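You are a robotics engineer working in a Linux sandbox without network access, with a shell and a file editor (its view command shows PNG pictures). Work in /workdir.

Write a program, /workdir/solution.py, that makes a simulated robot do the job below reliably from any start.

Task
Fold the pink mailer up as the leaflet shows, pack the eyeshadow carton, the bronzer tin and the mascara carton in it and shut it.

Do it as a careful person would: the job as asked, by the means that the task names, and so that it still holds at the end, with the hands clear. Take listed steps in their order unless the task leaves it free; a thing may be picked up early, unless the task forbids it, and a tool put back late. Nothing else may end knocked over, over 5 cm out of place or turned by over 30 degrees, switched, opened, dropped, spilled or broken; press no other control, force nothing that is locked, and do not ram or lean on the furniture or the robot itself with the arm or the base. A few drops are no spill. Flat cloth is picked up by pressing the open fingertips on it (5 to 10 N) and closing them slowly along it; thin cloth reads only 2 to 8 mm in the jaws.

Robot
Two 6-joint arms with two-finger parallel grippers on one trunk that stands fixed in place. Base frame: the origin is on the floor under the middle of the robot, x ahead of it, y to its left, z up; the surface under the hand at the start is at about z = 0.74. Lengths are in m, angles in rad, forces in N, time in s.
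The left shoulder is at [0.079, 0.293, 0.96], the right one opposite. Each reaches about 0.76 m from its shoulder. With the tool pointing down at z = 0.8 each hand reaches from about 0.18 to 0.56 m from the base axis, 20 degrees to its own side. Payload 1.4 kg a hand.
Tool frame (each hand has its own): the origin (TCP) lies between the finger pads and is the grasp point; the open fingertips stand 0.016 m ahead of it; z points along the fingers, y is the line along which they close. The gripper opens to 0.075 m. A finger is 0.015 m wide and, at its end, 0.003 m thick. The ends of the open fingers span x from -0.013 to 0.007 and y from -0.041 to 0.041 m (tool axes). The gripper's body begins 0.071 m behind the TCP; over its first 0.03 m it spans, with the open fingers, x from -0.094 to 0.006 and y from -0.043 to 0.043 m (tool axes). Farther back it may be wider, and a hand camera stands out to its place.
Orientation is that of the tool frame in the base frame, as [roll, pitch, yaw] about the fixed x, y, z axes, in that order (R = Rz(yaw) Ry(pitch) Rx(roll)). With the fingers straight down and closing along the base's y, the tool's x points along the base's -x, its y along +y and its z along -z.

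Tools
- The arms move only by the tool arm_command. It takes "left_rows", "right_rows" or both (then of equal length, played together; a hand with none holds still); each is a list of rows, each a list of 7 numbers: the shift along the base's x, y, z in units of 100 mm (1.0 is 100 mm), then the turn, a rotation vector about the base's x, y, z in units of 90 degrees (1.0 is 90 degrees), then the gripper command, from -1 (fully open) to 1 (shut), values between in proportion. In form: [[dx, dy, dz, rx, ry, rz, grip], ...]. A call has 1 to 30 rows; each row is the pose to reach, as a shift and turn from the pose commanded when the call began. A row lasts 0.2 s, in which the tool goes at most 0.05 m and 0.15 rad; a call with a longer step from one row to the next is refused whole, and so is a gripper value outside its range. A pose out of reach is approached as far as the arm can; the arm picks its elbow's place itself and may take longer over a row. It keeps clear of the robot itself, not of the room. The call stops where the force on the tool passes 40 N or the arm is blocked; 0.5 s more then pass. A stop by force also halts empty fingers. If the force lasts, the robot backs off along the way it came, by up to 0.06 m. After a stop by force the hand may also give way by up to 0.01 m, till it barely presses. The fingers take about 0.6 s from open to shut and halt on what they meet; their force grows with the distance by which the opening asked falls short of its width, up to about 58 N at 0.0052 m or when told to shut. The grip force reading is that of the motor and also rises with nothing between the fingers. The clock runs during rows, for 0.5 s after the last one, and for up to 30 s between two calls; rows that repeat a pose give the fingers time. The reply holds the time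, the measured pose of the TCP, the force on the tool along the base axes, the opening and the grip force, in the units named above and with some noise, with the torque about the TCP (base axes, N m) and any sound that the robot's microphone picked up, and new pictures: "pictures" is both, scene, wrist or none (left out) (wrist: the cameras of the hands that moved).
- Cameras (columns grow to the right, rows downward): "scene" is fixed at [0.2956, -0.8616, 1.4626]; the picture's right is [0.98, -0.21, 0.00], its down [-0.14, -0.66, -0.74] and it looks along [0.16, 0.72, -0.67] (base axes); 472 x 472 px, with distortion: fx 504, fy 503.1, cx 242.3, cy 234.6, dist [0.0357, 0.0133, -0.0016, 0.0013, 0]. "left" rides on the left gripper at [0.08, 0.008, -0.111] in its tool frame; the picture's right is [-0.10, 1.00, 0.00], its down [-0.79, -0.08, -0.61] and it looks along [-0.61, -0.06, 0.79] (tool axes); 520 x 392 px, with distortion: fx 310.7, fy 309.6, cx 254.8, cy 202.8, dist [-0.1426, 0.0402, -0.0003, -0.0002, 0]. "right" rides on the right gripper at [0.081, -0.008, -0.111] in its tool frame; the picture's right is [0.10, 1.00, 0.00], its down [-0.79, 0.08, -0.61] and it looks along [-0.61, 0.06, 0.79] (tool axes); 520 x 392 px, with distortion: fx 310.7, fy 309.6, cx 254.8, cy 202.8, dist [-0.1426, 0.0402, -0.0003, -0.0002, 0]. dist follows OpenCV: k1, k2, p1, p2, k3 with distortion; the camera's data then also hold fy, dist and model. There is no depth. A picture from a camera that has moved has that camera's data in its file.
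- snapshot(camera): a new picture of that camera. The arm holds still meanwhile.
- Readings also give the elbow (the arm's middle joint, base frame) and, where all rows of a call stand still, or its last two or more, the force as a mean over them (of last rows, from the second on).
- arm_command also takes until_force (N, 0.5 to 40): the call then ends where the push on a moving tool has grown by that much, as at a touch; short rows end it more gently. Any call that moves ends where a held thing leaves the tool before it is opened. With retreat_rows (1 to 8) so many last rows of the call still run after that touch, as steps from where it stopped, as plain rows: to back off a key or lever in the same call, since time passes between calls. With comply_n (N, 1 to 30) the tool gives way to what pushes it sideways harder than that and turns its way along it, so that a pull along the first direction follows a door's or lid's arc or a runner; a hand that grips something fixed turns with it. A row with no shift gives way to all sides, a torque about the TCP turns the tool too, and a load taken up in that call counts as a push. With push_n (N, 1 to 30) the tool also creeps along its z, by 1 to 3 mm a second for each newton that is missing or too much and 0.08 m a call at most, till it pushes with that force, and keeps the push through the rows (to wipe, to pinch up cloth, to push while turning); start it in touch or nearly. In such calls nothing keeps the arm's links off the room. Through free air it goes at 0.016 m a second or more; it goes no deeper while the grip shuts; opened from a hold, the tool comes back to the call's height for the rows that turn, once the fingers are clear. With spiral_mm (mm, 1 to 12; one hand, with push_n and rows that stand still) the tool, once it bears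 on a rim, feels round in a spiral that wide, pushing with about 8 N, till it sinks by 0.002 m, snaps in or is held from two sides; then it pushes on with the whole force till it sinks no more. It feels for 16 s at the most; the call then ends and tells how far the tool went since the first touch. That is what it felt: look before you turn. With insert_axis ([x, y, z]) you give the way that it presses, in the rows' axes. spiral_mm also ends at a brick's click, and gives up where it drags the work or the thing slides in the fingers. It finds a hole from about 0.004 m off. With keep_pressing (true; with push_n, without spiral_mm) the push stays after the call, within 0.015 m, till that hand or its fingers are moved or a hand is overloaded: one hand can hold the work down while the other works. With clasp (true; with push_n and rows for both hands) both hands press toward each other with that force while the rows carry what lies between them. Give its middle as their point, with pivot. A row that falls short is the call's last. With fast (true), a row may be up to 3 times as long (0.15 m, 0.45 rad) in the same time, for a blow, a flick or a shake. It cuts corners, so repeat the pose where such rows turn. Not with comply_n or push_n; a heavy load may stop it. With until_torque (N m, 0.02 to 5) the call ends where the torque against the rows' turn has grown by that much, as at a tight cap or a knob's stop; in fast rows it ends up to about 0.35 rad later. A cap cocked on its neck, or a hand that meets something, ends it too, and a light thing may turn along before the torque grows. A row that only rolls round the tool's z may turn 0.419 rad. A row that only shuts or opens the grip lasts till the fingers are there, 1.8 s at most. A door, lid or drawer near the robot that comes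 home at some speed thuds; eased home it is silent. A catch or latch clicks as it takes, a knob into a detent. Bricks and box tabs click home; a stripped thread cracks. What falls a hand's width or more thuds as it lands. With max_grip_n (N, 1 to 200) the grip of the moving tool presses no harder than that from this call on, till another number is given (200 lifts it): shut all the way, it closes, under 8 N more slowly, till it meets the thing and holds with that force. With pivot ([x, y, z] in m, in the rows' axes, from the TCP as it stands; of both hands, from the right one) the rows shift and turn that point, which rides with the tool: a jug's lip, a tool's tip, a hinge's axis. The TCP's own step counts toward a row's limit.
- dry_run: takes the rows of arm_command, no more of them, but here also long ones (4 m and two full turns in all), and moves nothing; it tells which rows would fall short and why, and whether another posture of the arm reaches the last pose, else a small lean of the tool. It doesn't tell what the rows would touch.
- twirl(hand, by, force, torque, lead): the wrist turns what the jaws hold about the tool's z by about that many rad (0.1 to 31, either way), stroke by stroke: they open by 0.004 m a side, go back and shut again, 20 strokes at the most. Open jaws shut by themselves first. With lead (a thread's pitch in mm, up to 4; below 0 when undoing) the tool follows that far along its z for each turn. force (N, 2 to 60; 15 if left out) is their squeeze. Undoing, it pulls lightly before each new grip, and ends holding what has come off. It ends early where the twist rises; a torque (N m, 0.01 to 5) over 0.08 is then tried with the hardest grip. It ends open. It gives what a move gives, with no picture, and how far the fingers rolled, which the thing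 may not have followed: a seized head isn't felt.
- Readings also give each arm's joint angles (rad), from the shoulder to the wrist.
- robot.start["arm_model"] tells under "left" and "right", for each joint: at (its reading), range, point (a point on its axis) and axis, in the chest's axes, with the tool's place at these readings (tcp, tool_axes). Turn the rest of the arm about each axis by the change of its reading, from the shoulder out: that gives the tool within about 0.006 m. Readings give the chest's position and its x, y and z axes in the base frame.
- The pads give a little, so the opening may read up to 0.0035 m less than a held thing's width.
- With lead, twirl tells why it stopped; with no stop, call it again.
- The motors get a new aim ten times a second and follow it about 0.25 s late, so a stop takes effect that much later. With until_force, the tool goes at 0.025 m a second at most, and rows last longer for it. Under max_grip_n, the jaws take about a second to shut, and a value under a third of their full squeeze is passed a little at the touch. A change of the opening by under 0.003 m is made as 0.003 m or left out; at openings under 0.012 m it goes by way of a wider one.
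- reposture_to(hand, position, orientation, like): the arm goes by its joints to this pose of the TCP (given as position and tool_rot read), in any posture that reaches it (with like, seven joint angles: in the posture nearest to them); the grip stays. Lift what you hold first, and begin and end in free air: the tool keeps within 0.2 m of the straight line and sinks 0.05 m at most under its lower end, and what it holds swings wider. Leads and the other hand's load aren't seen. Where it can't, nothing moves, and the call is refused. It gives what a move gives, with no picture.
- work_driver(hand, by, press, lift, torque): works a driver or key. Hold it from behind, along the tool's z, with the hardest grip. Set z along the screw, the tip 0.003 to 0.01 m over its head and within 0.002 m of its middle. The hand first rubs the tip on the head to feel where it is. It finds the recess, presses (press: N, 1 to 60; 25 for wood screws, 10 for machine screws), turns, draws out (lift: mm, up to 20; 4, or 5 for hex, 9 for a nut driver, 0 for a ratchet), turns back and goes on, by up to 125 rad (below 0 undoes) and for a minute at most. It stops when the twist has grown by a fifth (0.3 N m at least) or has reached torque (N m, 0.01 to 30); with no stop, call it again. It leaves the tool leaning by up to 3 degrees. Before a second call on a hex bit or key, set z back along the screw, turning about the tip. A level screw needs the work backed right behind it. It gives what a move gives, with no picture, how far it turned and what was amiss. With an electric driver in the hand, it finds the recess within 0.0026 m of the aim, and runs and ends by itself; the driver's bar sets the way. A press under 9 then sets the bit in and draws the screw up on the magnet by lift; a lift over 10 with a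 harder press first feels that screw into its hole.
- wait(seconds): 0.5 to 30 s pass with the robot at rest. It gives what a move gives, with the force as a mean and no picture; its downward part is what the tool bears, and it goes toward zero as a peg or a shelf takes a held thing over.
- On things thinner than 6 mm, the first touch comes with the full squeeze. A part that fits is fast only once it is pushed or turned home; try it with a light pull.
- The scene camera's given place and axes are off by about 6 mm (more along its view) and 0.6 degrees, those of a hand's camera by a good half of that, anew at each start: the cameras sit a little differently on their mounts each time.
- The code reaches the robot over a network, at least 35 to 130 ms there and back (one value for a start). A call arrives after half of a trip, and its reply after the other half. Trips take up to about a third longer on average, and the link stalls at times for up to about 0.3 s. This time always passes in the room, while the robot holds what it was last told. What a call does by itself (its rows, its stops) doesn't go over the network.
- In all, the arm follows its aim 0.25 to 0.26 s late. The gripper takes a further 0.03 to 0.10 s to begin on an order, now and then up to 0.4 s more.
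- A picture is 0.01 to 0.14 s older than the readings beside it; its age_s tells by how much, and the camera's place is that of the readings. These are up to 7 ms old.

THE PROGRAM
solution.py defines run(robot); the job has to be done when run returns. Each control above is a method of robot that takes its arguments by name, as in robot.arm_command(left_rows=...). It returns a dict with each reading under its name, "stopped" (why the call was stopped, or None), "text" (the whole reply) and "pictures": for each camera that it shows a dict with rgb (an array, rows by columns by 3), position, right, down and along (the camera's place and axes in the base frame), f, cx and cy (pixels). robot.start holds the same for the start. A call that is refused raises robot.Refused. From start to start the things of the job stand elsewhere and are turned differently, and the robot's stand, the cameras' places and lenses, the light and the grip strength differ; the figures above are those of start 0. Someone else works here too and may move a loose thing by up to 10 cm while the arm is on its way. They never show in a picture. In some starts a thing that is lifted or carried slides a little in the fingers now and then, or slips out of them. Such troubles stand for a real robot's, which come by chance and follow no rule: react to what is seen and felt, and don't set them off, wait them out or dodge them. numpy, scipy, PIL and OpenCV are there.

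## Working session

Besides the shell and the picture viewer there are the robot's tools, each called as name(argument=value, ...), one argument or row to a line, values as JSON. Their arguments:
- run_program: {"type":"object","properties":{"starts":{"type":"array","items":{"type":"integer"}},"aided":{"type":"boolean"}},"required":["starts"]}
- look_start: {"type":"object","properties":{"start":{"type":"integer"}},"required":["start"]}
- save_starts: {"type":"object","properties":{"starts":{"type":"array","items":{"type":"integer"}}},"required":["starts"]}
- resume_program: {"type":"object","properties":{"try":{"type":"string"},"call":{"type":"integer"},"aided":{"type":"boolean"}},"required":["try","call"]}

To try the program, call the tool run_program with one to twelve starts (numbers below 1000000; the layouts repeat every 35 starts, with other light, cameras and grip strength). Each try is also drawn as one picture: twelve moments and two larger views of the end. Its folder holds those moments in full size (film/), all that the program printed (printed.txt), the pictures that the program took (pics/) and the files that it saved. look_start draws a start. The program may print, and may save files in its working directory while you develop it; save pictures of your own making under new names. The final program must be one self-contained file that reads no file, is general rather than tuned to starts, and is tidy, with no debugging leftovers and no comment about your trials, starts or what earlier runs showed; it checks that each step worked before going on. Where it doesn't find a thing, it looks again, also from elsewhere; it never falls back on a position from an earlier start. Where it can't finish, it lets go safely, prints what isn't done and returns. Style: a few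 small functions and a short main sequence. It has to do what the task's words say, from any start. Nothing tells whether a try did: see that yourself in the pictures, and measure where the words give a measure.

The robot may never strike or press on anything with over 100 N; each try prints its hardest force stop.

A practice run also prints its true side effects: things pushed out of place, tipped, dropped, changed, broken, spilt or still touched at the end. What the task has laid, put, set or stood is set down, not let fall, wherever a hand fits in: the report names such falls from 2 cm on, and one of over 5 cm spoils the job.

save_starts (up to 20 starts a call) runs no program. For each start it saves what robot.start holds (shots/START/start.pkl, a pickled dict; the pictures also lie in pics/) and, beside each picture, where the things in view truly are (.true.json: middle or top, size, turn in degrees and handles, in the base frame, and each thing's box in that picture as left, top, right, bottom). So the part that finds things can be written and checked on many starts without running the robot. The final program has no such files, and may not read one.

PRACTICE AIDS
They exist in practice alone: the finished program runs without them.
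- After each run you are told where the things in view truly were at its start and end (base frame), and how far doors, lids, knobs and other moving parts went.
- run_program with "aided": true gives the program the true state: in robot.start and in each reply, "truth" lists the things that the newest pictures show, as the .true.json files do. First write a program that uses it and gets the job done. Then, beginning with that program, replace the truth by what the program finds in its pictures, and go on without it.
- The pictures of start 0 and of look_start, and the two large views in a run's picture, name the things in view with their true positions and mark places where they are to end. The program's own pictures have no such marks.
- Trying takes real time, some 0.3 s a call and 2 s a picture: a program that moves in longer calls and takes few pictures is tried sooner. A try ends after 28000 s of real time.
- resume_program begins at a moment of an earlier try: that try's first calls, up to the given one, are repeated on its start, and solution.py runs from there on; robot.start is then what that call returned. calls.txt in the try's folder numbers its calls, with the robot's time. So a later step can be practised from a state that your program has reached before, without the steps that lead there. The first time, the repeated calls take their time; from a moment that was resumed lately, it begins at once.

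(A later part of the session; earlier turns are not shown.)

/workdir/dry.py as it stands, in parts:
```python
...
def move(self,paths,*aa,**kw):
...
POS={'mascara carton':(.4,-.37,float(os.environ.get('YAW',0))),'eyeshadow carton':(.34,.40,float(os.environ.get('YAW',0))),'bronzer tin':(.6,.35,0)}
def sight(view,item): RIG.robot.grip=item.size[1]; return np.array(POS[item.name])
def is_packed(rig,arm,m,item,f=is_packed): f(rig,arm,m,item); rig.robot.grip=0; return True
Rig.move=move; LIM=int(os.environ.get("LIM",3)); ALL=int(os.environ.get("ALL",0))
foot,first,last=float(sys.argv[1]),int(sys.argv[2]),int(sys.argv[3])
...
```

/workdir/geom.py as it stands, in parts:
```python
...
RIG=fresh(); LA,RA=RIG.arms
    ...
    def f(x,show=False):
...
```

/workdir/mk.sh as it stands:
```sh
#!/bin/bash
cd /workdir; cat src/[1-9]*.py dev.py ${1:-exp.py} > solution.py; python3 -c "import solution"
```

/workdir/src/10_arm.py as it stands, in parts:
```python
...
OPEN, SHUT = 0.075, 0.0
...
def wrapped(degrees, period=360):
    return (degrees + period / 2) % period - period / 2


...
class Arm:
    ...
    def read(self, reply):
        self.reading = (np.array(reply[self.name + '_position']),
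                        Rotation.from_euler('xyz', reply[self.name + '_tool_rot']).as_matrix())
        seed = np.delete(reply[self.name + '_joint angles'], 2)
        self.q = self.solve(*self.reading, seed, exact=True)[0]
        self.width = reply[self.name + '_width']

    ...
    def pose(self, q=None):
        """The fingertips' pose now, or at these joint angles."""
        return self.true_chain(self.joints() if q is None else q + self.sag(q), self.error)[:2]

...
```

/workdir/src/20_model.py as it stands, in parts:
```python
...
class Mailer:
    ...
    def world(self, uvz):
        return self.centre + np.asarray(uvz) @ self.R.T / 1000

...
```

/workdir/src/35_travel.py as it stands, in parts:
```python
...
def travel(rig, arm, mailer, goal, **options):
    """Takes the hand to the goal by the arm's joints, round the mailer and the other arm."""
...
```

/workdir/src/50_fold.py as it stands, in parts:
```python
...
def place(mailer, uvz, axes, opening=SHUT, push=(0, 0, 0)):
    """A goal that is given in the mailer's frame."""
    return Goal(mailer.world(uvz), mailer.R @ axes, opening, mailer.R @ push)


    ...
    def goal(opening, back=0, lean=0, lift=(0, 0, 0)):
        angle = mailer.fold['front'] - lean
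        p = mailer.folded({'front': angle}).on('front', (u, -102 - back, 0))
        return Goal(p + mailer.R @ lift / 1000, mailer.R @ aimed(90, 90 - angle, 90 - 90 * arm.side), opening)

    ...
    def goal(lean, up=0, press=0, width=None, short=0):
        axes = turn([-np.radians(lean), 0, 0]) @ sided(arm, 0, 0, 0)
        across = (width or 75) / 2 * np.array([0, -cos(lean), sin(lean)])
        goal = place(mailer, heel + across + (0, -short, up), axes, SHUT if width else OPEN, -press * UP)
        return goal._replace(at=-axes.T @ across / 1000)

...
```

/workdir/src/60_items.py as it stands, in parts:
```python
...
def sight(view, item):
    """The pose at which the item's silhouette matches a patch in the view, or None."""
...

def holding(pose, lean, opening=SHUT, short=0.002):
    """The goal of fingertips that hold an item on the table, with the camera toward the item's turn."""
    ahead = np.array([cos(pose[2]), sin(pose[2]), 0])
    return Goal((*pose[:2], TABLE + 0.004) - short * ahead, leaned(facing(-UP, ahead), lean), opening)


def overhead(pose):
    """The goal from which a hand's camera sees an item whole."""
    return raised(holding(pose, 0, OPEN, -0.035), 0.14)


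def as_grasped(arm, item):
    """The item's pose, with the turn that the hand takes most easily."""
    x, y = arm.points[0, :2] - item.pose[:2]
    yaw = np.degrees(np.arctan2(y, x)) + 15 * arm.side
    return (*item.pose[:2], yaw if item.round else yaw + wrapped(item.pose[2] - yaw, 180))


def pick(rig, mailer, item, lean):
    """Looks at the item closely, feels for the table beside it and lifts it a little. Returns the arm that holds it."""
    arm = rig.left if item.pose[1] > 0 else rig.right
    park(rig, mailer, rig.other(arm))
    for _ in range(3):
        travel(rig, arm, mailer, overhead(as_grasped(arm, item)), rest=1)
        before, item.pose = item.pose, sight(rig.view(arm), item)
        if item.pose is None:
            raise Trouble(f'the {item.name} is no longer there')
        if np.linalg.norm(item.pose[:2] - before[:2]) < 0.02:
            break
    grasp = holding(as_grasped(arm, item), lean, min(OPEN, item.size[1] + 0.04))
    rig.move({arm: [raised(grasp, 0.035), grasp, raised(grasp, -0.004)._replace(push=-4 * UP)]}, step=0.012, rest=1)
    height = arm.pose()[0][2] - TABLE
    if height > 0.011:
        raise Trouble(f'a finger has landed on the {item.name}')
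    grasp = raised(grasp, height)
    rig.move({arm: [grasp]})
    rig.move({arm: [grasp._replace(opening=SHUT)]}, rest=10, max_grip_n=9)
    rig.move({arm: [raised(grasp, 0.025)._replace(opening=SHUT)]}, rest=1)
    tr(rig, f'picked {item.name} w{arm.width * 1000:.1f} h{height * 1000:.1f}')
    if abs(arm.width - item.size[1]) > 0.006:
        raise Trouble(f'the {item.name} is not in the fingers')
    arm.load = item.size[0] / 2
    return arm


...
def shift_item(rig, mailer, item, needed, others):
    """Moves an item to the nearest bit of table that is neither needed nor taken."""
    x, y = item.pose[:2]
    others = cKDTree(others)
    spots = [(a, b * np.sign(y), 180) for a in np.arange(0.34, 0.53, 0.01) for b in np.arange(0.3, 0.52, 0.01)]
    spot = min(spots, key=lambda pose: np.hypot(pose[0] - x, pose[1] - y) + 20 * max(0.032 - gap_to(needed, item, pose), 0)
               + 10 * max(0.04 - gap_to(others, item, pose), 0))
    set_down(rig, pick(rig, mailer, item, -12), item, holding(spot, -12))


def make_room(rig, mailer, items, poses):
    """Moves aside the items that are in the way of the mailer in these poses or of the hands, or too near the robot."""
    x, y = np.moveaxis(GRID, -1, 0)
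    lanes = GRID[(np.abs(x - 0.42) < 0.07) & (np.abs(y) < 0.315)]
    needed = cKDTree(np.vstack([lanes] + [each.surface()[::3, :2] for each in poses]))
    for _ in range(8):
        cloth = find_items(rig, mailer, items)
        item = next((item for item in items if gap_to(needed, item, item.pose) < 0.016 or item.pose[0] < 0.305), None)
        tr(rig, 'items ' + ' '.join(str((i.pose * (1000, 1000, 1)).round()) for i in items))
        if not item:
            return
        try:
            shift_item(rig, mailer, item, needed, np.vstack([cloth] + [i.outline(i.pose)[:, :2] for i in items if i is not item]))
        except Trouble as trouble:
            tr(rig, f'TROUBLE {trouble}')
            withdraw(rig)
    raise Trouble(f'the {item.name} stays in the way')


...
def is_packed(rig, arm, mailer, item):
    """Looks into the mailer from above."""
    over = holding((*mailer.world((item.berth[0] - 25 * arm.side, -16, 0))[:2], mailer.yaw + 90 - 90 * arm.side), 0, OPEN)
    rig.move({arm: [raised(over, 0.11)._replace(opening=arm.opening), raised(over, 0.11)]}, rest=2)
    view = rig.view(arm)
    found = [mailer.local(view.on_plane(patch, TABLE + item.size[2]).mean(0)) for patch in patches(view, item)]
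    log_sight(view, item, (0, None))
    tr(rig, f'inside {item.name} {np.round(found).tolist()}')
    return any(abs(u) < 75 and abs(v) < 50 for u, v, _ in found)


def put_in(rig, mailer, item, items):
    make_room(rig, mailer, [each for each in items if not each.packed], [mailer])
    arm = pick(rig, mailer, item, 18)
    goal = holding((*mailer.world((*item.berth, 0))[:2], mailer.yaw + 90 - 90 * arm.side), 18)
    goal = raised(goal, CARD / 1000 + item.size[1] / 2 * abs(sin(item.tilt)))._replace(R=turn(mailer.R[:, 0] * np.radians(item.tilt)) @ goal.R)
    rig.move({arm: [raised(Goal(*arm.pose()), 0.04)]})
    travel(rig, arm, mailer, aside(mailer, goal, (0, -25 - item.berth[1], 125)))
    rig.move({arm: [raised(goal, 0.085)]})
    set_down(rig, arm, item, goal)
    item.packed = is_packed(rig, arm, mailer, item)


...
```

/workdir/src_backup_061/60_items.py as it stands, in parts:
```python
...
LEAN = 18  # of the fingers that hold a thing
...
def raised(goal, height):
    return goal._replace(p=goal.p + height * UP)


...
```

```bash
cd /workdir; python3 - <<'E'
s=open('src/60_items.py').read()
s=s.replace('''def overhead(pose):
    """The goal from which a hand's camera sees an item whole."""
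    return raised(holding(pose, 0, OPEN, -0.035), 0.14)
''','''def easy_lean(pose):
    """How far a hand leans at an item: less where its camera would meet the robot, more where it has to stretch."""
    return np.interp(pose[0], (0.28, 0.305, 0.58, 0.65), (-12, LEAN, LEAN, 36))


def overhead(pose):
    """The goal from which a hand's camera sees an item whole."""
    lean = np.interp(pose[0], (0.4, 0.5, 0.65), (0, 18, 30))
    return raised(holding(pose, lean, OPEN, -0.035 - 0.0024 * lean), 0.14)
''')
s=s.replace("def holding(pose, lean,","LEAN = 18  # of a hand that reaches into the mailer\n\n\ndef holding(pose, lean,")
s=s.replace("    set_down(rig, pick(rig, mailer, item, -12), item, holding(spot, -12))","    lean = easy_lean(item.pose)\n    set_down(rig, pick(rig, mailer, item, lean), item, holding(spot, lean))")
s=s.replace("np.arange(0.34, 0.53, 0.01)","np.arange(0.35, 0.52, 0.01)")
s=s.replace("or item.pose[0] < 0.305)","or easy_lean(item.pose) != LEAN)").replace("or too near the robot.","or hard to reach.")
s=s.replace("pick(rig, mailer, item, 18)","pick(rig, mailer, item, LEAN)").replace("mailer.yaw + 90 - 90 * arm.side), 18)","mailer.yaw + 90 - 90 * arm.side), LEAN)")
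s=s.replace('''    over = holding((*mailer.world((item.berth[0] - 25 * arm.side, -16, 0))[:2], mailer.yaw + 90 - 90 * arm.side), 0, OPEN)
    rig.move({arm: [raised(over, 0.11)._replace(opening=arm.opening), raised(over, 0.11)]}, rest=2)
''','''    over = overhead((*mailer.world((item.berth[0], -16, 0))[:2], mailer.yaw + 90 - 90 * arm.side))
    rig.move({arm: [over._replace(opening=arm.opening), over]}, rest=2)
''')
open('src/60_items.py','w').write(s)
s=open('dry.py').read()
s=s.replace("def sight(view,item): RIG.robot.grip=item.size[1]; return np.array(POS[item.name])","""def sight(view,item): RIG.robot.grip=item.size[1]; return np.array(POS[item.name])
for k,v in zip(POS,os.environ.get('POS','').split()): POS[k]=[float(x) for x in v.split(',')]
def set_down(rig,arm,item,goal,f=set_down): f(rig,arm,item,goal); POS[item.name]=(*goal.p[:2],180); print('set',item.name,goal.p.round(3))""")
open('dry.py','w').write(s)
E
POS=".53,-.42,90 .25,.263,-176 .62,.32,0" AT=.378,0,-90 python3 dry.py .75 6 8; POS=".29,-.44,-146 .48,.37,90 .68,.35,0" AT=.378,0,-90 python3 dry.py .75 6 8;  ./mk.sh
```

```text
# packing the mascara carton
set eyeshadow carton [0.352 0.37  0.744]
set bronzer tin [0.522 0.37  0.744]
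TROUBLE a pose is out of the right arm's reach
# packing the mascara carton
set mascara carton [ 0.352 -0.44   0.744]
set bronzer tin [0.522 0.48  0.744]
set mascara carton [0.415 0.002 0.751]
# packing the eyeshadow carton
set_down:154 l:linkcard=0
set_down:155 l:linkcard=-1
set_down:160 l:linkcard=-1
set_down:162 l:linkcard=0
set eyeshadow carton [ 0.369 -0.034  0.748]
# packing the bronzer tin
set_down:154 l:linkcard=-4
set_down:155 l:linkcard=-4
set_down:160 l:linkcard=-4
set_down:162 l:linkcard=-3
set bronzer tin [0.369 0.044 0.748]
dry ok 74 calls 181.39999999999995 s
```

```bash
cd /workdir; python3 - <<'E'
s=open('src/60_items.py').read()
a=s.index('def as_grasped'); b=s.index('def pick(')
s=s[:a]+'''def easy_turn(arm, pose):
    """The turn that a hand takes most easily at this place."""
    x, y = arm.points[0, :2] - pose[:2]
    return np.degrees(np.arctan2(y, x)) + 15 * arm.side


'''+s[b:]
s=s.replace("overhead(as_grasped(arm, item))","overhead((*item.pose[:2], easy_turn(arm, item.pose)))")
s=s.replace('''    grasp = holding(as_grasped(arm, item), lean, min(OPEN, item.size[1] + 0.04))
    rig.move({arm: [raised(grasp, 0.035), grasp,''','''    yaw = easy_turn(arm, item.pose)
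    yaw += 0 if item.round else wrapped(item.pose[2] - yaw, 180)
    grasp = holding((*item.pose[:2], yaw), lean, min(OPEN, item.size[1] + 0.04))
    travel(rig, arm, mailer, raised(grasp, 0.05))
    rig.move({arm: [grasp,''')
open('src/60_items.py','w').write(s)
E
POS=".53,-.42,90 .25,.263,-176 .62,.32,0" AT=.378,0,-90 python3 dry.py .75 6 8 | grep -v linkcard; POS=".55,-.45,60 .5,.2,90 .4,.5,0" AT=.378,0,-90 python3 dry.py .75 6 8 | grep -v linkcard;  ./mk.sh
```

```text
# packing the mascara carton
set eyeshadow carton [0.352 0.37  0.744]
set bronzer tin [0.522 0.37  0.744]
set mascara carton [0.415 0.002 0.751]
# packing the eyeshadow carton
set eyeshadow carton [ 0.369 -0.034  0.748]
# packing the bronzer tin
set bronzer tin [0.369 0.044 0.748]
dry ok 76 calls 176.79999999999993 s
# packing the mascara carton
travel pick:138 0.0s end room -5 ball 15
set eyeshadow carton [0.502 0.37  0.744]
travel pick:138 0.0s end room -29 ball 8
set mascara carton [0.415 0.002 0.751]
# packing the eyeshadow carton
set eyeshadow carton [ 0.369 -0.034  0.748]
# packing the bronzer tin
travel pick:138 0.0s end room -64 ball 0
set bronzer tin [0.369 0.044 0.748]
dry ok 66 calls 160.39999999999998 s
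```

run_program(
  starts=[0,19,15,17],
  aided=true,
)

```text
start 0: the program ran to its end; ended at 699 s after 315 calls; force stops 0; side effects: none; picture: runs/065_start0/film.png
truly, at the start (base frame, m): pink mailer middle [0.478, -0.037, 0.741], turned -151.0 degrees; eyeshadow carton middle [0.379, 0.263, 0.748], turned 55.0 degrees; pink mailer inside top [0.479, -0.041, 0.743], turned -151.0 degrees; bronzer tin middle [0.537, 0.27, 0.748], turned 6.0 degrees; mascara carton middle [0.432, -0.478, 0.749], turned 160.0 degrees; pink mailer right inner wall middle [0.294, -0.141, 0.741], turned to -0.0 degrees (shut 90.0, open 0.0); pink mailer right wall top middle [0.327, -0.122, 0.741], turned to -0.0 degrees (shut 90.0, open 0.0); pink mailer right outer wall middle [0.361, -0.103, 0.741], turned to -0.0 degrees (shut 90.0, open 0.0); pink mailer front wall middle [0.432, 0.043, 0.741], turned to 0.0 degrees (shut 90.0, open 0.0); pink mailer right back ear middle [0.418, -0.175, 0.741], turned to 0.0 degrees (shut 90.0, open 0.0); pink mailer right front ear middle [0.328, -0.017, 0.741], turned to -0.0 degrees (shut 90.0, open 0.0); pink mailer left front ear middle [0.538, 0.101, 0.741], turned to -0.0 degrees (shut 90.0, open 0.0); pink mailer right lid wing middle [0.468, -0.252, 0.741], turned to 0.0 degrees (shut 90.0, open 0.0); pink mailer back wall middle [0.523, -0.117, 0.741], turned to -0.0 degrees (shut 90.0, open 0.0); pink mailer left outer wall middle [0.594, 0.029, 0.741], turned to -0.0 degrees (shut 90.0, open 0.0); pink mailer lid middle [0.567, -0.196, 0.741], turned to -0.0 degrees (shut 90.0, open 0.0)
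truly, at the end (base frame, m): pink mailer middle [0.444, -0.021, 0.767], turned -109.0 degrees; eyeshadow carton middle [0.372, 0.381, 0.748], turned 1.0 degrees; pink mailer inside top [0.448, -0.022, 0.766], turned -109.0 degrees; bronzer tin middle [0.537, 0.27, 0.748], turned 6.0 degrees; mascara carton middle [0.432, -0.478, 0.749], turned 160.0 degrees; pink mailer right front ear middle [0.359, -0.114, 0.829], turned to -34.3 degrees (shut 90.0, open 0.0); pink mailer right inner wall middle [0.375, -0.22, 0.767], turned to -0.0 degrees (shut 90.0, open 0.0); pink mailer right wall top middle [0.387, -0.184, 0.767], turned to -0.0 degrees (shut 90.0, open 0.0); pink mailer left front ear middle [0.435, 0.105, 0.829], turned to -34.3 degrees (shut 90.0, open 0.0); pink mailer right outer wall middle [0.4, -0.147, 0.767], turned to -0.0 degrees (shut 90.0, open 0.0); pink mailer front wall middle [0.41, -0.009, 0.824], turned to 88.4 degrees (shut 90.0, open 0.0); pink mailer left inner wall middle [0.513, 0.179, 0.767], turned to -0.1 degrees (shut 90.0, open 0.0); pink mailer right back ear middle [0.485, -0.162, 0.742], turned to 0.1 degrees (shut 90.0, open 0.0); pink mailer left wall top middle [0.5, 0.143, 0.767], turned to -0.1 degrees (shut 90.0, open 0.0); pink mailer left outer wall middle [0.488, 0.106, 0.767], turned to 0.2 degrees (shut 90.0, open 0.0); pink mailer right lid wing middle [0.573, -0.185, 0.742], turned to 0.2 degrees (shut 90.0, open 0.0)
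truly, parts that move: pink mailer right inner wall turns from 90 (shut) to 0 (open) degrees: -0 at the start, -0 to -0 on the way, -0 at the end; pink mailer right wall top turns from 90 (shut) to 0 (open) degrees: -0 at the start, -0 to -0 on the way, -0 at the end; pink mailer right outer wall turns from 90 (shut) to 0 (open) degrees: -0 at the start, -0.3 to 0.9 on the way, -0 at the end; pink mailer front wall turns from 90 (shut) to 0 (open) degrees: 0 at the start, 0 to 156.8 on the way, 88.4 at the end; pink mailer right back ear turns from 90 (shut) to 0 (open) degrees: 0 at the start, 0 to 0.1 on the way, 0.1 at the end; pink mailer right front ear turns from 90 (shut) to 0 (open) degrees: -0 at the start, -63.9 to -0 on the way, -34.3 at the end; pink mailer left front ear turns from 90 (shut) to 0 (open) degrees: -0 at the start, -63.9 to -0 on the way, -34.3 at the end; pink mailer right lid wing turns from 90 (shut) to 0 (open) degrees: 0 at the start, 0 to 0.2 on the way, 0.2 at the end
[s0 call 53 t=73]
[s1 call 78 t=128]
[s2 call 152 t=339]
FAILED the back wall it has not worked in several tries

start 19: the program ran to its end; ended at 490 s after 214 calls; force stops 0; side effects: none; picture: runs/065_start19/film.png
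truly, at the start (base frame, m): pink mailer middle [0.379, -0.035, 0.741], turned -87.0 degrees; eyeshadow carton middle [0.289, 0.272, 0.748], turned 73.0 degrees; pink mailer inside top [0.383, -0.035, 0.743], turned -87.0 degrees; bronzer tin middle [0.4, 0.297, 0.748], turned -75.0 degrees; mascara carton middle [0.331, -0.357, 0.749], turned -54.0 degrees; pink mailer right front ear middle [0.295, -0.16, 0.741], turned to -0.0 degrees (shut 90.0, open 0.0); pink mailer left front ear middle [0.283, 0.08, 0.741], turned to -0.0 degrees (shut 90.0, open 0.0); pink mailer left wall top middle [0.37, 0.137, 0.741], turned to 0.0 degrees (shut 90.0, open 0.0); pink mailer left outer wall middle [0.372, 0.099, 0.741], turned to -0.0 degrees (shut 90.0, open 0.0); pink mailer left inner wall middle [0.368, 0.176, 0.741], turned to 0.0 degrees (shut 90.0, open 0.0); pink mailer right outer wall middle [0.386, -0.169, 0.741], turned to -0.0 degrees (shut 90.0, open 0.0); pink mailer front wall middle [0.288, -0.04, 0.741], turned to 0.0 degrees (shut 90.0, open 0.0); pink mailer right wall top middle [0.388, -0.208, 0.741], turned to 0.0 degrees (shut 90.0, open 0.0); pink mailer right inner wall middle [0.39, -0.246, 0.741], turned to 0.0 degrees (shut 90.0, open 0.0); pink mailer left back ear middle [0.464, 0.089, 0.741], turned to 0.0 degrees (shut 90.0, open 0.0); pink mailer right back ear middle [0.476, -0.15, 0.741], turned to 0.0 degrees (shut 90.0, open 0.0)
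truly, at the end (base frame, m): pink mailer middle [0.39, -0.005, 0.742], turned -115.0 degrees; eyeshadow carton middle [0.361, 0.391, 0.748], turned -180.0 degrees; pink mailer inside top [0.394, -0.007, 0.743], turned -115.0 degrees; bronzer tin middle [0.452, 0.364, 0.748], turned -81.0 degrees; mascara carton middle [0.331, -0.357, 0.749], turned -54.0 degrees; pink mailer right inner wall middle [0.3, -0.196, 0.742], turned to 0.0 degrees (shut 90.0, open 0.0); pink mailer left front ear middle [0.37, 0.138, 0.767], turned to -1.5 degrees (shut 90.0, open 0.0); pink mailer right wall top middle [0.316, -0.161, 0.742], turned to 0.1 degrees (shut 90.0, open 0.0); pink mailer right outer wall middle [0.333, -0.126, 0.742], turned to -0.0 degrees (shut 90.0, open 0.0); pink mailer right front ear middle [0.268, -0.08, 0.768], turned to 0.0 degrees (shut 90.0, open 0.0); pink mailer right back ear middle [0.421, -0.152, 0.742], turned to 0.0 degrees (shut 90.0, open 0.0); pink mailer left inner wall middle [0.481, 0.186, 0.742], turned to -0.0 degrees (shut 90.0, open 0.0); pink mailer left wall top middle [0.464, 0.151, 0.742], turned to 0.0 degrees (shut 90.0, open 0.0); pink mailer front wall middle [0.319, 0.029, 0.768], turned to 49.7 degrees (shut 90.0, open 0.0); pink mailer left outer wall middle [0.448, 0.116, 0.742], turned to 0.0 degrees (shut 90.0, open 0.0); pink mailer right lid wing middle [0.506, -0.185, 0.742], turned to 0.0 degrees (shut 90.0, open 0.0)
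truly, parts that move: pink mailer right front ear turns from 90 (shut) to 0 (open) degrees: -0 at the start, -0 to -0 on the way, 0 at the end; pink mailer left front ear turns from 90 (shut) to 0 (open) degrees: -0 at the start, -2.3 to 0.1 on the way, -1.5 at the end; pink mailer left wall top turns from 90 (shut) to 0 (open) degrees: 0 at the start, 0 to 0.1 on the way, 0 at the end; pink mailer left outer wall turns from 90 (shut) to 0 (open) degrees: -0 at the start, -0 to 0.2 on the way, 0 at the end; pink mailer left inner wall turns from 90 (shut) to 0 (open) degrees: 0 at the start, 0 to 0 on the way, -0 at the end; pink mailer right outer wall turns from 90 (shut) to 0 (open) degrees: -0 at the start, -0 to 0.1 on the way, -0 at the end; pink mailer front wall turns from 90 (shut) to 0 (open) degrees: 0 at the start, 0 to 94.9 on the way, 49.7 at the end; pink mailer right wall top turns from 90 (shut) to 0 (open) degrees: 0 at the start, 0 to 0.1 on the way, 0.1 at the end
[s0 call 53 t=73]
83 TROUBLE the bronzer tin is not in the fingers
[s1 call 100 t=167]
FAILED the front wall it has not worked in several tries

start 15: the program ran to its end; ended at 202 s after 124 calls; force stops 0; side effects: red tee was pushed out of place; picture: runs/065_start15/film.png
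truly, at the start (base frame, m): pink mailer middle [0.317, -0.014, 0.741], turned -154.0 degrees; eyeshadow carton middle [0.249, 0.218, 0.748], turned -65.0 degrees; pink mailer inside top [0.319, -0.018, 0.743], turned -154.0 degrees; bronzer tin middle [0.459, 0.25, 0.748], turned 127.0 degrees; mascara carton middle [0.346, -0.503, 0.749], turned -103.0 degrees; pink mailer front wall middle [0.277, 0.068, 0.741], turned to 0.0 degrees (shut 90.0, open 0.0); pink mailer left front ear middle [0.386, 0.119, 0.741], turned to -0.0 degrees (shut 90.0, open 0.0); pink mailer right back ear middle [0.248, -0.148, 0.741], turned to 0.0 degrees (shut 90.0, open 0.0); pink mailer right lid wing middle [0.294, -0.228, 0.741], turned to 0.0 degrees (shut 90.0, open 0.0); pink mailer back wall middle [0.357, -0.097, 0.741], turned to -0.0 degrees (shut 90.0, open 0.0); pink mailer lid middle [0.396, -0.179, 0.741], turned to -0.0 degrees (shut 90.0, open 0.0); pink mailer left outer wall middle [0.438, 0.044, 0.741], turned to -0.0 degrees (shut 90.0, open 0.0); pink mailer right outer wall middle [0.196, -0.072, 0.741], turned to -0.0 degrees (shut 90.0, open 0.0); pink mailer right front ear middle [0.169, 0.015, 0.741], turned to -0.0 degrees (shut 90.0, open 0.0); pink mailer left wall top middle [0.473, 0.061, 0.741], turned to 0.0 degrees (shut 90.0, open 0.0); pink mailer right wall top middle [0.161, -0.089, 0.741], turned to -0.0 degrees (shut 90.0, open 0.0)
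truly, at the end (base frame, m): pink mailer middle [0.317, -0.014, 0.741], turned -154.0 degrees; pink mailer inside top [0.319, -0.018, 0.743], turned -154.0 degrees; bronzer tin middle [0.459, 0.25, 0.748], turned 127.0 degrees; mascara carton middle [0.346, -0.503, 0.749], turned -103.0 degrees; pink mailer tuck flap middle [0.434, -0.257, 0.741], turned to -0.0 degrees (shut 90.0, open 0.0); pink mailer lid middle [0.396, -0.179, 0.741], turned to -0.0 degrees (shut 90.0, open 0.0); pink mailer left lid wing middle [0.498, -0.129, 0.741], turned to 0.0 degrees (shut 90.0, open 0.0); pink mailer back wall middle [0.357, -0.097, 0.741], turned to -0.0 degrees (shut 90.0, open 0.0); red t-shirt middle [0.339, 0.371, 0.778], its own corners (two of the hem, then the upper outer ends) [[0.33, 0.296, 0.741], [0.381, 0.399, 0.742], [0.498, 0.464, 0.753], [0.291, 0.297, 0.741]], the middle of its top edge [0.297, 0.478, 0.743], 16% lying open; pink mailer left back ear middle [0.464, -0.044, 0.741], turned to 0.0 degrees (shut 90.0, open 0.0); pink mailer right lid wing middle [0.294, -0.228, 0.741], turned to 0.0 degrees (shut 90.0, open 0.0); pink mailer right back ear middle [0.248, -0.148, 0.741], turned to 0.0 degrees (shut 90.0, open 0.0); leaflet middle [0.755, -0.087, 0.873], turned -87.0 degrees; pink mailer left outer wall middle [0.438, 0.044, 0.741], turned to -0.0 degrees (shut 90.0, open 0.0); pink mailer left front ear middle [0.386, 0.119, 0.741], turned to -0.0 degrees (shut 90.0, open 0.0); pink mailer left wall top middle [0.473, 0.061, 0.741], turned to 0.0 degrees (shut 90.0, open 0.0)
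truly, parts that move: pink mailer front wall turns from 90 (shut) to 0 (open) degrees: 0 at the start, 0 to 0 on the way, 0 at the end; pink mailer left front ear turns from 90 (shut) to 0 (open) degrees: -0 at the start, -0 to -0 on the way, -0 at the end; pink mailer right back ear turns from 90 (shut) to 0 (open) degrees: 0 at the start, 0 to 0 on the way, 0 at the end; pink mailer right lid wing turns from 90 (shut) to 0 (open) degrees: 0 at the start, 0 to 0 on the way, 0 at the end; pink mailer back wall turns from 90 (shut) to 0 (open) degrees: -0 at the start, -0 to -0 on the way, -0 at the end; pink mailer lid turns from 90 (shut) to 0 (open) degrees: -0 at the start, -0 to -0 on the way, -0 at the end; pink mailer left outer wall turns from 90 (shut) to 0 (open) degrees: -0 at the start, -0 to -0 on the way, -0 at the end; pink mailer right outer wall turns from 90 (shut) to 0 (open) degrees: -0 at the start, -0 to -0 on the way, -0 at the end
[s0 call 53 t=79]
FAILED making room for the blank the eyeshadow carton is not found

start 17: the program crashed; ended at 42 s after 31 calls; force stops 0; side effects: none; picture: runs/065_start17/film.png
truly, at the start (base frame, m): pink mailer middle [0.4, -0.043, 0.741], turned -40.0 degrees; eyeshadow carton middle [0.323, 0.347, 0.748], turned -128.0 degrees; pink mailer inside top [0.403, -0.04, 0.743], turned -40.0 degrees; bronzer tin middle [0.489, 0.441, 0.748], turned 24.0 degrees; mascara carton middle [0.379, -0.386, 0.749], turned 5.0 degrees; pink mailer front wall middle [0.342, -0.114, 0.741], turned to 0.0 degrees (shut 90.0, open 0.0); pink mailer left lid wing middle [0.429, 0.169, 0.741], turned to 0.0 degrees (shut 90.0, open 0.0); pink mailer left front ear middle [0.25, -0.036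, 0.741], turned to -0.0 degrees (shut 90.0, open 0.0); pink mailer left back ear middle [0.366, 0.103, 0.741], turned to 0.0 degrees (shut 90.0, open 0.0); pink mailer left outer wall middle [0.297, 0.043, 0.741], turned to -0.0 degrees (shut 90.0, open 0.0); pink mailer left wall top middle [0.267, 0.067, 0.741], turned to 0.0 degrees (shut 90.0, open 0.0); pink mailer left inner wall middle [0.238, 0.092, 0.741], turned to 0.0 degrees (shut 90.0, open 0.0); pink mailer right front ear middle [0.435, -0.189, 0.741], turned to -0.0 degrees (shut 90.0, open 0.0); pink mailer back wall middle [0.459, 0.028, 0.741], turned to -0.0 degrees (shut 90.0, open 0.0); pink mailer lid middle [0.517, 0.097, 0.741], turned to -0.0 degrees (shut 90.0, open 0.0); pink mailer right outer wall middle [0.503, -0.129, 0.741], turned to -0.0 degrees (shut 90.0, open 0.0)
truly, at the end (base frame, m): pink mailer middle [0.4, -0.043, 0.741], turned -40.0 degrees; eyeshadow carton middle [0.323, 0.347, 0.748], turned -128.0 degrees; pink mailer inside top [0.403, -0.04, 0.743], turned -40.0 degrees; bronzer tin middle [0.489, 0.441, 0.748], turned 24.0 degrees; mascara carton middle [0.379, -0.386, 0.749], turned 5.0 degrees; pink mailer left lid wing middle [0.429, 0.169, 0.741], turned to 0.0 degrees (shut 90.0, open 0.0); pink mailer front wall middle [0.342, -0.114, 0.741], turned to 0.0 degrees (shut 90.0, open 0.0); pink mailer right front ear middle [0.435, -0.189, 0.741], turned to -0.0 degrees (shut 90.0, open 0.0); pink mailer left back ear middle [0.366, 0.103, 0.741], turned to 0.0 degrees (shut 90.0, open 0.0); pink mailer left inner wall middle [0.238, 0.092, 0.741], turned to 0.0 degrees (shut 90.0, open 0.0); pink mailer left wall top middle [0.267, 0.067, 0.741], turned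 to 0.0 degrees (shut 90.0, open 0.0); pink mailer left outer wall middle [0.297, 0.043, 0.741], turned to -0.0 degrees (shut 90.0, open 0.0); pink mailer left front ear middle [0.25, -0.036, 0.741], turned to -0.0 degrees (shut 90.0, open 0.0); pink mailer right outer wall middle [0.503, -0.129, 0.741], turned to -0.0 degrees (shut 90.0, open 0.0); pink mailer right wall top middle [0.533, -0.153, 0.741], turned to 0.0 degrees (shut 90.0, open 0.0); pink mailer lid middle [0.517, 0.097, 0.741], turned to -0.0 degrees (shut 90.0, open 0.0)
truly, parts that move: pink mailer front wall turns from 90 (shut) to 0 (open) degrees: 0 at the start, 0 to 0 on the way, 0 at the end; pink mailer left lid wing turns from 90 (shut) to 0 (open) degrees: 0 at the start, 0 to 0 on the way, 0 at the end; pink mailer left front ear turns from 90 (shut) to 0 (open) degrees: -0 at the start, -0 to -0 on the way, -0 at the end; pink mailer left back ear turns from 90 (shut) to 0 (open) degrees: 0 at the start, 0 to 0 on the way, 0 at the end; pink mailer left outer wall turns from 90 (shut) to 0 (open) degrees: -0 at the start, -0 to -0 on the way, -0 at the end; pink mailer left wall top turns from 90 (shut) to 0 (open) degrees: 0 at the start, 0 to 0 on the way, 0 at the end; pink mailer left inner wall turns from 90 (shut) to 0 (open) degrees: 0 at the start, 0 to 0 on the way, 0 at the end; pink mailer right front ear turns from 90 (shut) to 0 (open) degrees: -0 at the start, -0 to -0 on the way, -0 at the end
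Traceback (most recent call last):
  File "solution.py", line 1823, in run
    go(robot)
    ~~^^^^^^^
  File "solution.py", line 1777, in go
    rig = Rig(Counter(robot)); m, foot = calibrate(rig); k = 0; say('foot', foot); save(rig, m, 's0', k=0, foot=foot)
                                         ~~~~~~~~~^^^^^
  File "solution.py", line 919, in calibrate
    sightings = survey(rig, mailer) if mailer else []
                ~~~~~~^^^^^^^^^^^^^
  File "solution.py", line 903, in survey
    travel(rig, arm, mailer, mirrored(arm, *pose), rest=1)
    ~~~~~~^^^^^^^^^^^^^^^^^^^^^^^^^^^^^^^^^^^^^^^^^^^^^^^^
  File "solution.py", line 799, in travel
    raise Trouble(f"a pose is out of the {arm.name} arm's reach")
<run_path>.Trouble: a pose is out of the right arm's reach
```

```bash
cd /workdir; for s in 0 19 15; do echo "--- $s"; cut -c1-220 runs/065_start$s/log.txt; done
```

```text
--- 0
53 misfit [3 2 1 2 2 2 3 3 2 2 3 2 2 2 2 1 3 2 2 2 1 1 2] @478,-37,0,-151,0 eyes=379,263,8,55,0 bron=537,270,8,6,0 masc=432,-478,9,160,0
frame (array([0.00675222, 0.01178592]), np.float64(0.690409071303236))
foot 0.8480000000000009
# making room for the blank
58 items [ 418. -488.  159.] [379. 252.  54.] [534. 254. 111.] 
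66 picked eyeshadow carton w51.2 h2.4 eyes=380,264,32,56,0
68 set eyeshadow carton w51.2 e[-8. -2.  3.] eyes=371,380,8,1,0
75 items [ 418. -488.  -21.] [374. 368. 179.] [535. 254. 114.] 
78 == 470,-48,-152 err -1,1,-0.6 | 
# the front wall
83 dragged l[-154.  -65.    0.] e[-2. -2.  0.] r[167.  59.  -0.] e[15. -4. -0.] > l[-153.  -68.    1.] e[-3. -7.  0.] r[167.  59.   0.] e[29. -8.  0.] @385,-5,1,-122,0
88 == 379,-14,-123 err 1,2,-1.1 | 
92 dragged l[-154.  -60.    1.] e[-2.  3.  1.] r[159.  65.   0.] e[7. 2. 0.] > l[-154.  -73.    0.] e[-2. -7.  0.] r[156.  65.  -0.] e[12.  4. -0.] @384,4,1,-118,0
97 == 378,-6,-119 err 1,2,-1.3 | 
102 down r[ 25. -91.   0.] e[ 3. -3. -1.] shut 70.7 r[ 25. -91.   0.] e[ 3. -3. -1.] > w 67.3 r[ 26. -86.  22.] e[ 4. -5. -1.] FW=37
108 == 378,-7,-119 err 1,1,-1.3 | FW=17
113 down r[ 23. -89.   0.] e[ 1. -4. -1.] shut 70.1 r[ 23. -87.   0.] e[ 1. -2. -1.] > w 63.9 r[ 24. -82.  22.] e[ 2. -5. -1.] FW=55
119 == 379,-7,-119 err 0,1,-1.3 | @386,3,0,-118,0 FW=29
124 front l[-61. -40.   7.] e[ -6. -28. -21.] @398,1,1,-125,0 FW=96
131 == 394,-9,-127 err 0,2,-1.3 | @400,1,0,-126,0 FW=56
135 dragged l[-151.  -50.    1.] e[ 1. 13.  1.] r[164.  62.   0.] e[12. -1.  0.] > l[-148.  -67.    1.] e[ 3. 10.  1.] r[163.  62.   0.] e[23. -2.  0.] @375,0,1,-117,0 FW=49 LFE=-4
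140 == 369,-10,-118 err 1,1,-1.5 | LFE=-1
145 front l[-54. -12.  35.] e[1. 0. 7.] FW=147 LFE=-25 RFE=-25
152 == 369,-10,-118 err 1,1,-0.6 RFE:-0/-35 LFE:-2/-35 | FW=93 LFE=-35 RFE=-35
# the back wall
155 pinched 2.5 l[  0. -57.  43.] e[ 0. -2. -4.] @372,1,1,-116,0
163 == 370,7,-115 err 2,2,-1.3 RFE:-0/-34 LFE:-5/-34 | @374,16,2,-114,1
173 == 375,8,-114 err -4,5,-1.6 RFE:-0/-34 LFE:-5/-34 | @385,15,31,-112,32 BW=31 FW=88
176 pinched 0.0 l[  1. -60.  45.] e[ 1. -3. -2.] @403,8,30,-111,31
184 == 391,2,-112 err -5,6,-2.2 BW:-2/30 RFE:-0/-34 LFE:-5/-34 | 
194 == 432,-23,-112 err 1,1,-0.8 FW:89/94 RFE:1/-34 LFE:-4/-34 | @438,-12,15,-111,14 BW=15 FW=94
197 pinched 2.2 l[ -0. -59.  43.] e[-0. -2. -4.] @433,-10,9,-111,9 FW=81
204 == 368,2,-117 err 1,2,-0.7 FW:95/83 RFE:2/-34 LFE:-5/-34 | @374,12,18,-116,18 BW=18 FW=83
207 pinched 2.2 l[ -0. -55.  42.] e[-0. -3. -5.] @371,14,18,-116,18 FW=78
215 == 376,-16,-109 err 13,-21,4.8 FW:90/75 BW:-2/23 RFE:-0/-34 LFE:-3/-34 | @370,17,20,-114,20 BW=23 FW=75
225 == 361,4,-114 err -2,2,-1.1 FW:89/81 RFE:1/-34 LFE:-2/-34 | @370,14,23,-113,23 FW=81
228 pinched 2.2 l[ -0. -60.  44.] e[-0. -2. -3.] @363,17,8,-113,7
236 == 382,-36,-115 err 17,-38,0.2 FW:89/83 BW:-3/24 lid:4/-0 RFE:3/-34 LFE:-2/-34 | @372,14,21,-115,21 FW=83
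246 == 363,7,-117 err -0,3,-1.5 FW:93/83 RFE:4/-34 LFE:-2/-34 | @370,15,22,-115,22
249 pinched 2.2 l[ -1. -55.  41.] e[-1. -2. -6.] @365,18,20,-115,19 FW=74
257 == 375,-16,-110 err 14,-20,5.4 FW:89/75 BW:-1/26 lid:5/-0 RFE:1/-34 LFE:-1/-34 | @368,16,21,-115,21 BW=26
267 == 364,-7,-112 err -2,3,-0.9 RFE:1/-34 LFE:-1/-34 | @373,2,27,-111,27 FW=83
270 pinched 0.0 l[ -2. -63.  44.] e[-2. -3. -3.] @387,-3,27,-110,27 FW=86
277 == 387,-15,-112 err -2,3,-0.8 RFE:0/-34 LFE:-1/-34 | @395,-6,26,-111,27
280 pinched 0.0 l[ -2. -64.  43.] e[-2. -3. -4.] @409,-11,26,-110,26
287 == 400,-20,-111 err -3,3,-1.3 FW:82/86 RFE:0/-34 LFE:-1/-34 | 
290 pinched 0.0 l[ -2. -66.  43.] e[-2. -3. -3.] @419,-13,26,-111,26
297 == 410,-23,-112 err -2,2,-0.7 RFE:0/-34 LFE:-1/-34 | 
300 pinched 0.0 l[ -1. -61.  42.] e[-1. -3. -5.] @444,-21,26,-109,26 FW=88
307 == 452,-38,-109 err 15,-5,0.0 RFE:1/-34 LFE:-0/-34 | 
FAILED it has not worked in several tries
--- 19
53 misfit [2 2 1 1 1 3 2 2 2 2 2 2 2 2 1 2 4 3 2 2 2 2 1] @379,-35,0,-87,0 eyes=289,272,8,73,0 bron=400,297,8,-75,0 masc=331,-357,9,-54,0
frame (array([0.01230952, 0.00111051]), np.float64(0.16155312000977062))
foot 0.7080000000000007
# making room for the blank
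58 items [ 318. -354.  126.] [280. 270.  73.] [390. 295. 108.] 
66 picked eyeshadow carton w51.0 h2.4 eyes=292,273,31,73,0
68 set eyeshadow carton w51.0 e[ 1. -1.  5.] eyes=361,391,8,-180,0
75 items [ 318. -354.  126.] [352. 390.   0.] [390. 295.  19.] 
83 picked bronzer tin w9.6 h2.1 bron=452,364,8,-81,0
83 TROUBLE the bronzer tin is not in the fingers 
97 items [ 318. -354.  126.] [352. 389.   1.] [443. 363.  65.] 
100 == 366,-36,-87 err -1,0,-0.1 | 
# the front wall
105 dragged l[-136.  -87.    0.] e[ 16. -24.   0.] r[157.  64.  -1.] e[ 5.  1. -0.] > l[-153.  -70.    0.] e[ 15. -31.   0.] r[157.  62.  -1.] e[11.  1. -1.] @380,-2,1,-116,0
110 == 366,-3,-116 err -2,-0,-0.3 | 
115 down r[ 23. -96.  -0.] e[ 1. -7. -1.] shut 66.6 r[ 23. -93.  -0.] e[ 1. -4. -1.] > w 11.7 r[ 23. -70.   6.] e[  1.   8. -17.] @377,0,1,-116,0
121 == 364,-2,-116 err -1,0,-0.1 | 
126 down r[ 24. -93.  -0.] e[ 2. -5. -2.] shut 70.2 r[ 25. -91.  -0.] e[ 3. -2. -2.] > w 7.5 r[ 24. -69.   4.] e[  2.  11. -19.] @373,2,0,-116,0
132 == 361,-1,-116 err -1,0,0.1 | @375,0,1,-116,0
137 down r[ 23. -94.  -1.] e[ 1. -6. -2.] shut 68.1 r[ 23. -92.  -0.] e[ 1. -3. -2.] > w 3.0 r[ 25. -67.   3.] e[  3.  12. -19.] @371,3,1,-116,0
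143 == 360,-0,-116 err -1,-1,-0.6 | @374,2,1,-115,0
148 down r[ 23. -94.  -0.] e[ 1. -6. -2.] shut 68.1 r[ 23. -92.  -1.] e[ 1. -3. -2.] > w 32.4 r[ 24. -74.  11.] e[  2.   5. -11.] @372,3,1,-115,0 FW=3
154 == 357,0,-116 err -1,-0,-0.1 | @370,2,1,-116,0
158 dragged l[-156.  -83.    0.] e[ -4. -20.   0.] r[167.  60.  -0.] e[15. -3. -0.] > l[-156.  -82.    1.] e[ -9. -39.   1.] r[167.  59.   0.] e[30. -7.  0.] 
163 == 358,-1,-117 err -1,0,0.1 | @372,0,1,-117,0
168 down r[ 24. -95.   0.] e[ 2. -7. -1.] shut 66.6 r[ 24. -92.  -0.] e[ 2. -4. -2.] > w 66.6 r[ 24. -85.  22.] e[ 2. -6.  0.] FW=38
174 == 358,-1,-117 err -1,0,0.1 | FW=18
179 down r[ 25. -90.  -0.] e[ 3. -5. -2.] shut 67.8 r[ 25. -88.  -0.] e[ 3. -3. -2.] > w 64.2 r[ 25. -82.  21.] e[ 3. -7. -1.] FW=56
185 == 359,-1,-117 err -2,-0,0.1 | FW=30
190 front l[-64. -35.   9.] e[ -9. -23. -20.] @388,-2,0,-125,0 FW=95
197 == 374,-3,-126 err -2,0,-0.5 | FW=55
201 dragged l[-156.  -58.    0.] e[-4.  5.  0.] r[172.  49.  -0.] e[ 19. -14.  -0.] > l[-153.  -64.    0.] e[-5.  4.  0.] r[153.  73.   0.] e[20. -5.  0.] @390,-4,1,-115,0 FW=50 LFE=-2
206 == 376,-6,-116 err -1,0,-0.5 | 
FAILED it has not worked in several tries
--- 15
53 misfit [2 2 2 2 1 3 3 3 1 1 2 2 1 2 1 2 3 2 2 2 2 2 3 1] @317,-14,0,-154,0 eyes=249,218,8,-65,0 bron=459,250,8,127,0 masc=346,-503,9,-103,0
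frame (array([-0.00960422,  0.00160756]), np.float64(0.17673230573731757))
foot 0.6600000000000007
# making room for the blank
67 items [ 355. -506.   77.] [259. 214. 115.] [467. 246.  21.] 
74 picked eyeshadow carton w51.5 h1.0 eyes=250,219,31,-65,0
76 set eyeshadow carton w51.5 e[ 1. -0.  3.] eyes=341,372,8,0,0
FAILED the eyeshadow carton is not found
```

View /workdir/runs/065_start15/film.png

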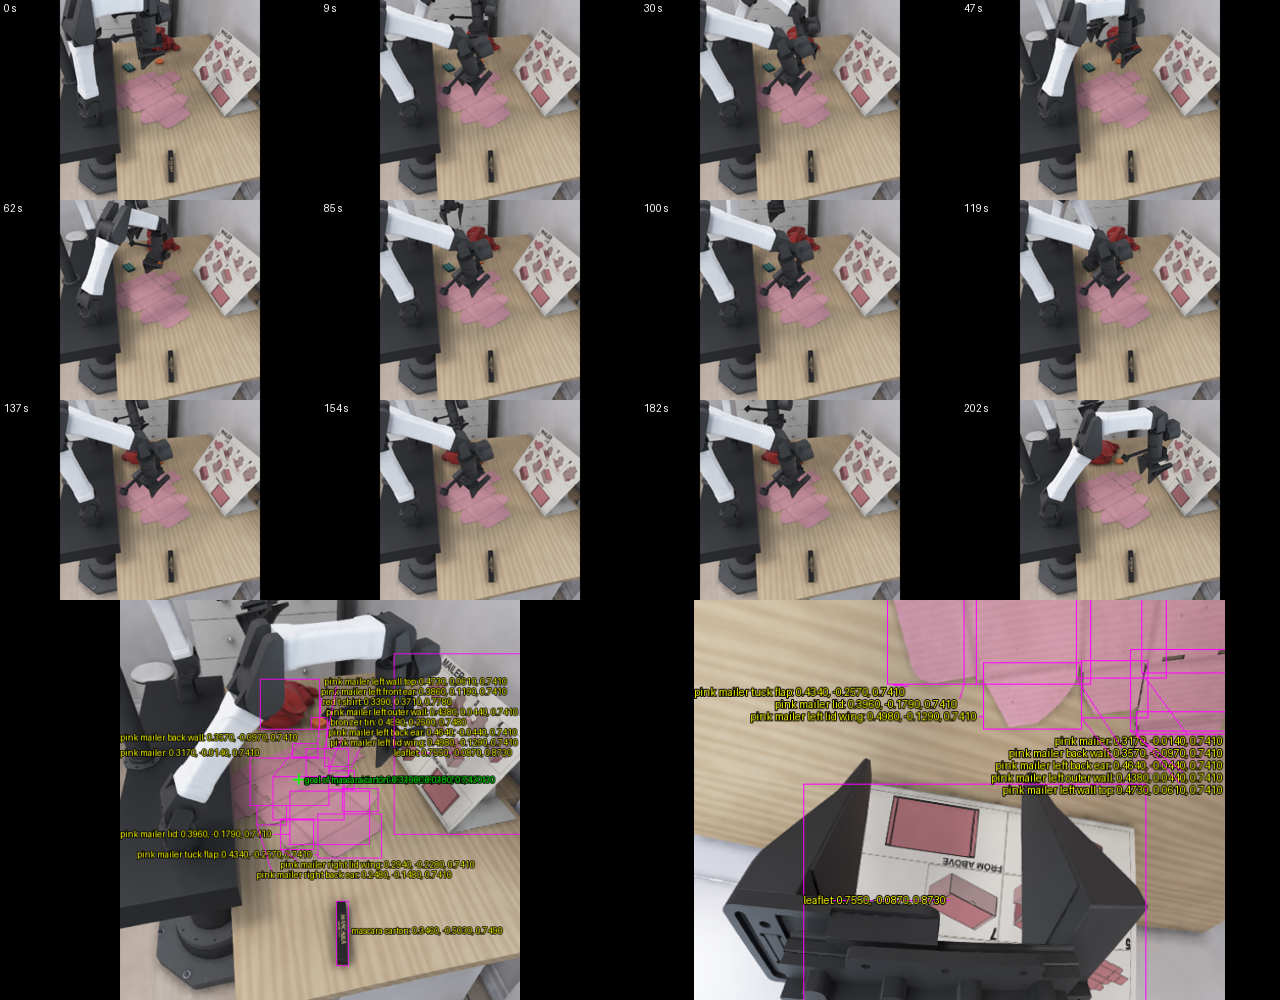

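```bash
cd /workdir
awk '/def (start_back|fold_back|on_flap)/,/^$/' src_backup_061/50_fold.py | head -70; sed -n 60,82p runs/065_start15/calls.txt | cut -c1-150; tail -4 runs/065_start17/calls.txt | cut -c1-200
```

```text
def fold_back(rig, mailer, top):
    left, right = rig.arms

    def on_flap(angle, force=0, blank=mailer):
        axes = aimed(*between(angle, ((95, 178, 59, 268), (130, 225, 38, 310))))
        return behind(blank, {'back': angle, 'lid': 7 * force}, 'flap', (62, 254), axes, force)

60 99.5 s arm_command
61 99.7 s snapshot
62 101.8 s arm_command
63 103.9 s arm_command
64 104.0 s snapshot
65 106.2 s arm_command
66 108.2 s arm_command
67 108.4 s snapshot
68 110.6 s arm_command
69 110.7 s snapshot
70 112.7 s arm_command
71 115.0 s arm_command
72 116.0 s arm_command
73 118.9 s arm_command
74 120.1 s arm_command
75 123.2 s arm_command
76 125.1 s arm_command
77 127.1 s arm_command
78 129.8 s arm_command
79 133.1 s arm_command
80 133.3 s snapshot
81 137.3 s arm_command
82 141.2 s arm_command
28 40.3 s arm_command
29 40.5 s snapshot
30 42.0 s arm_command
31 42.2 s snapshot
```

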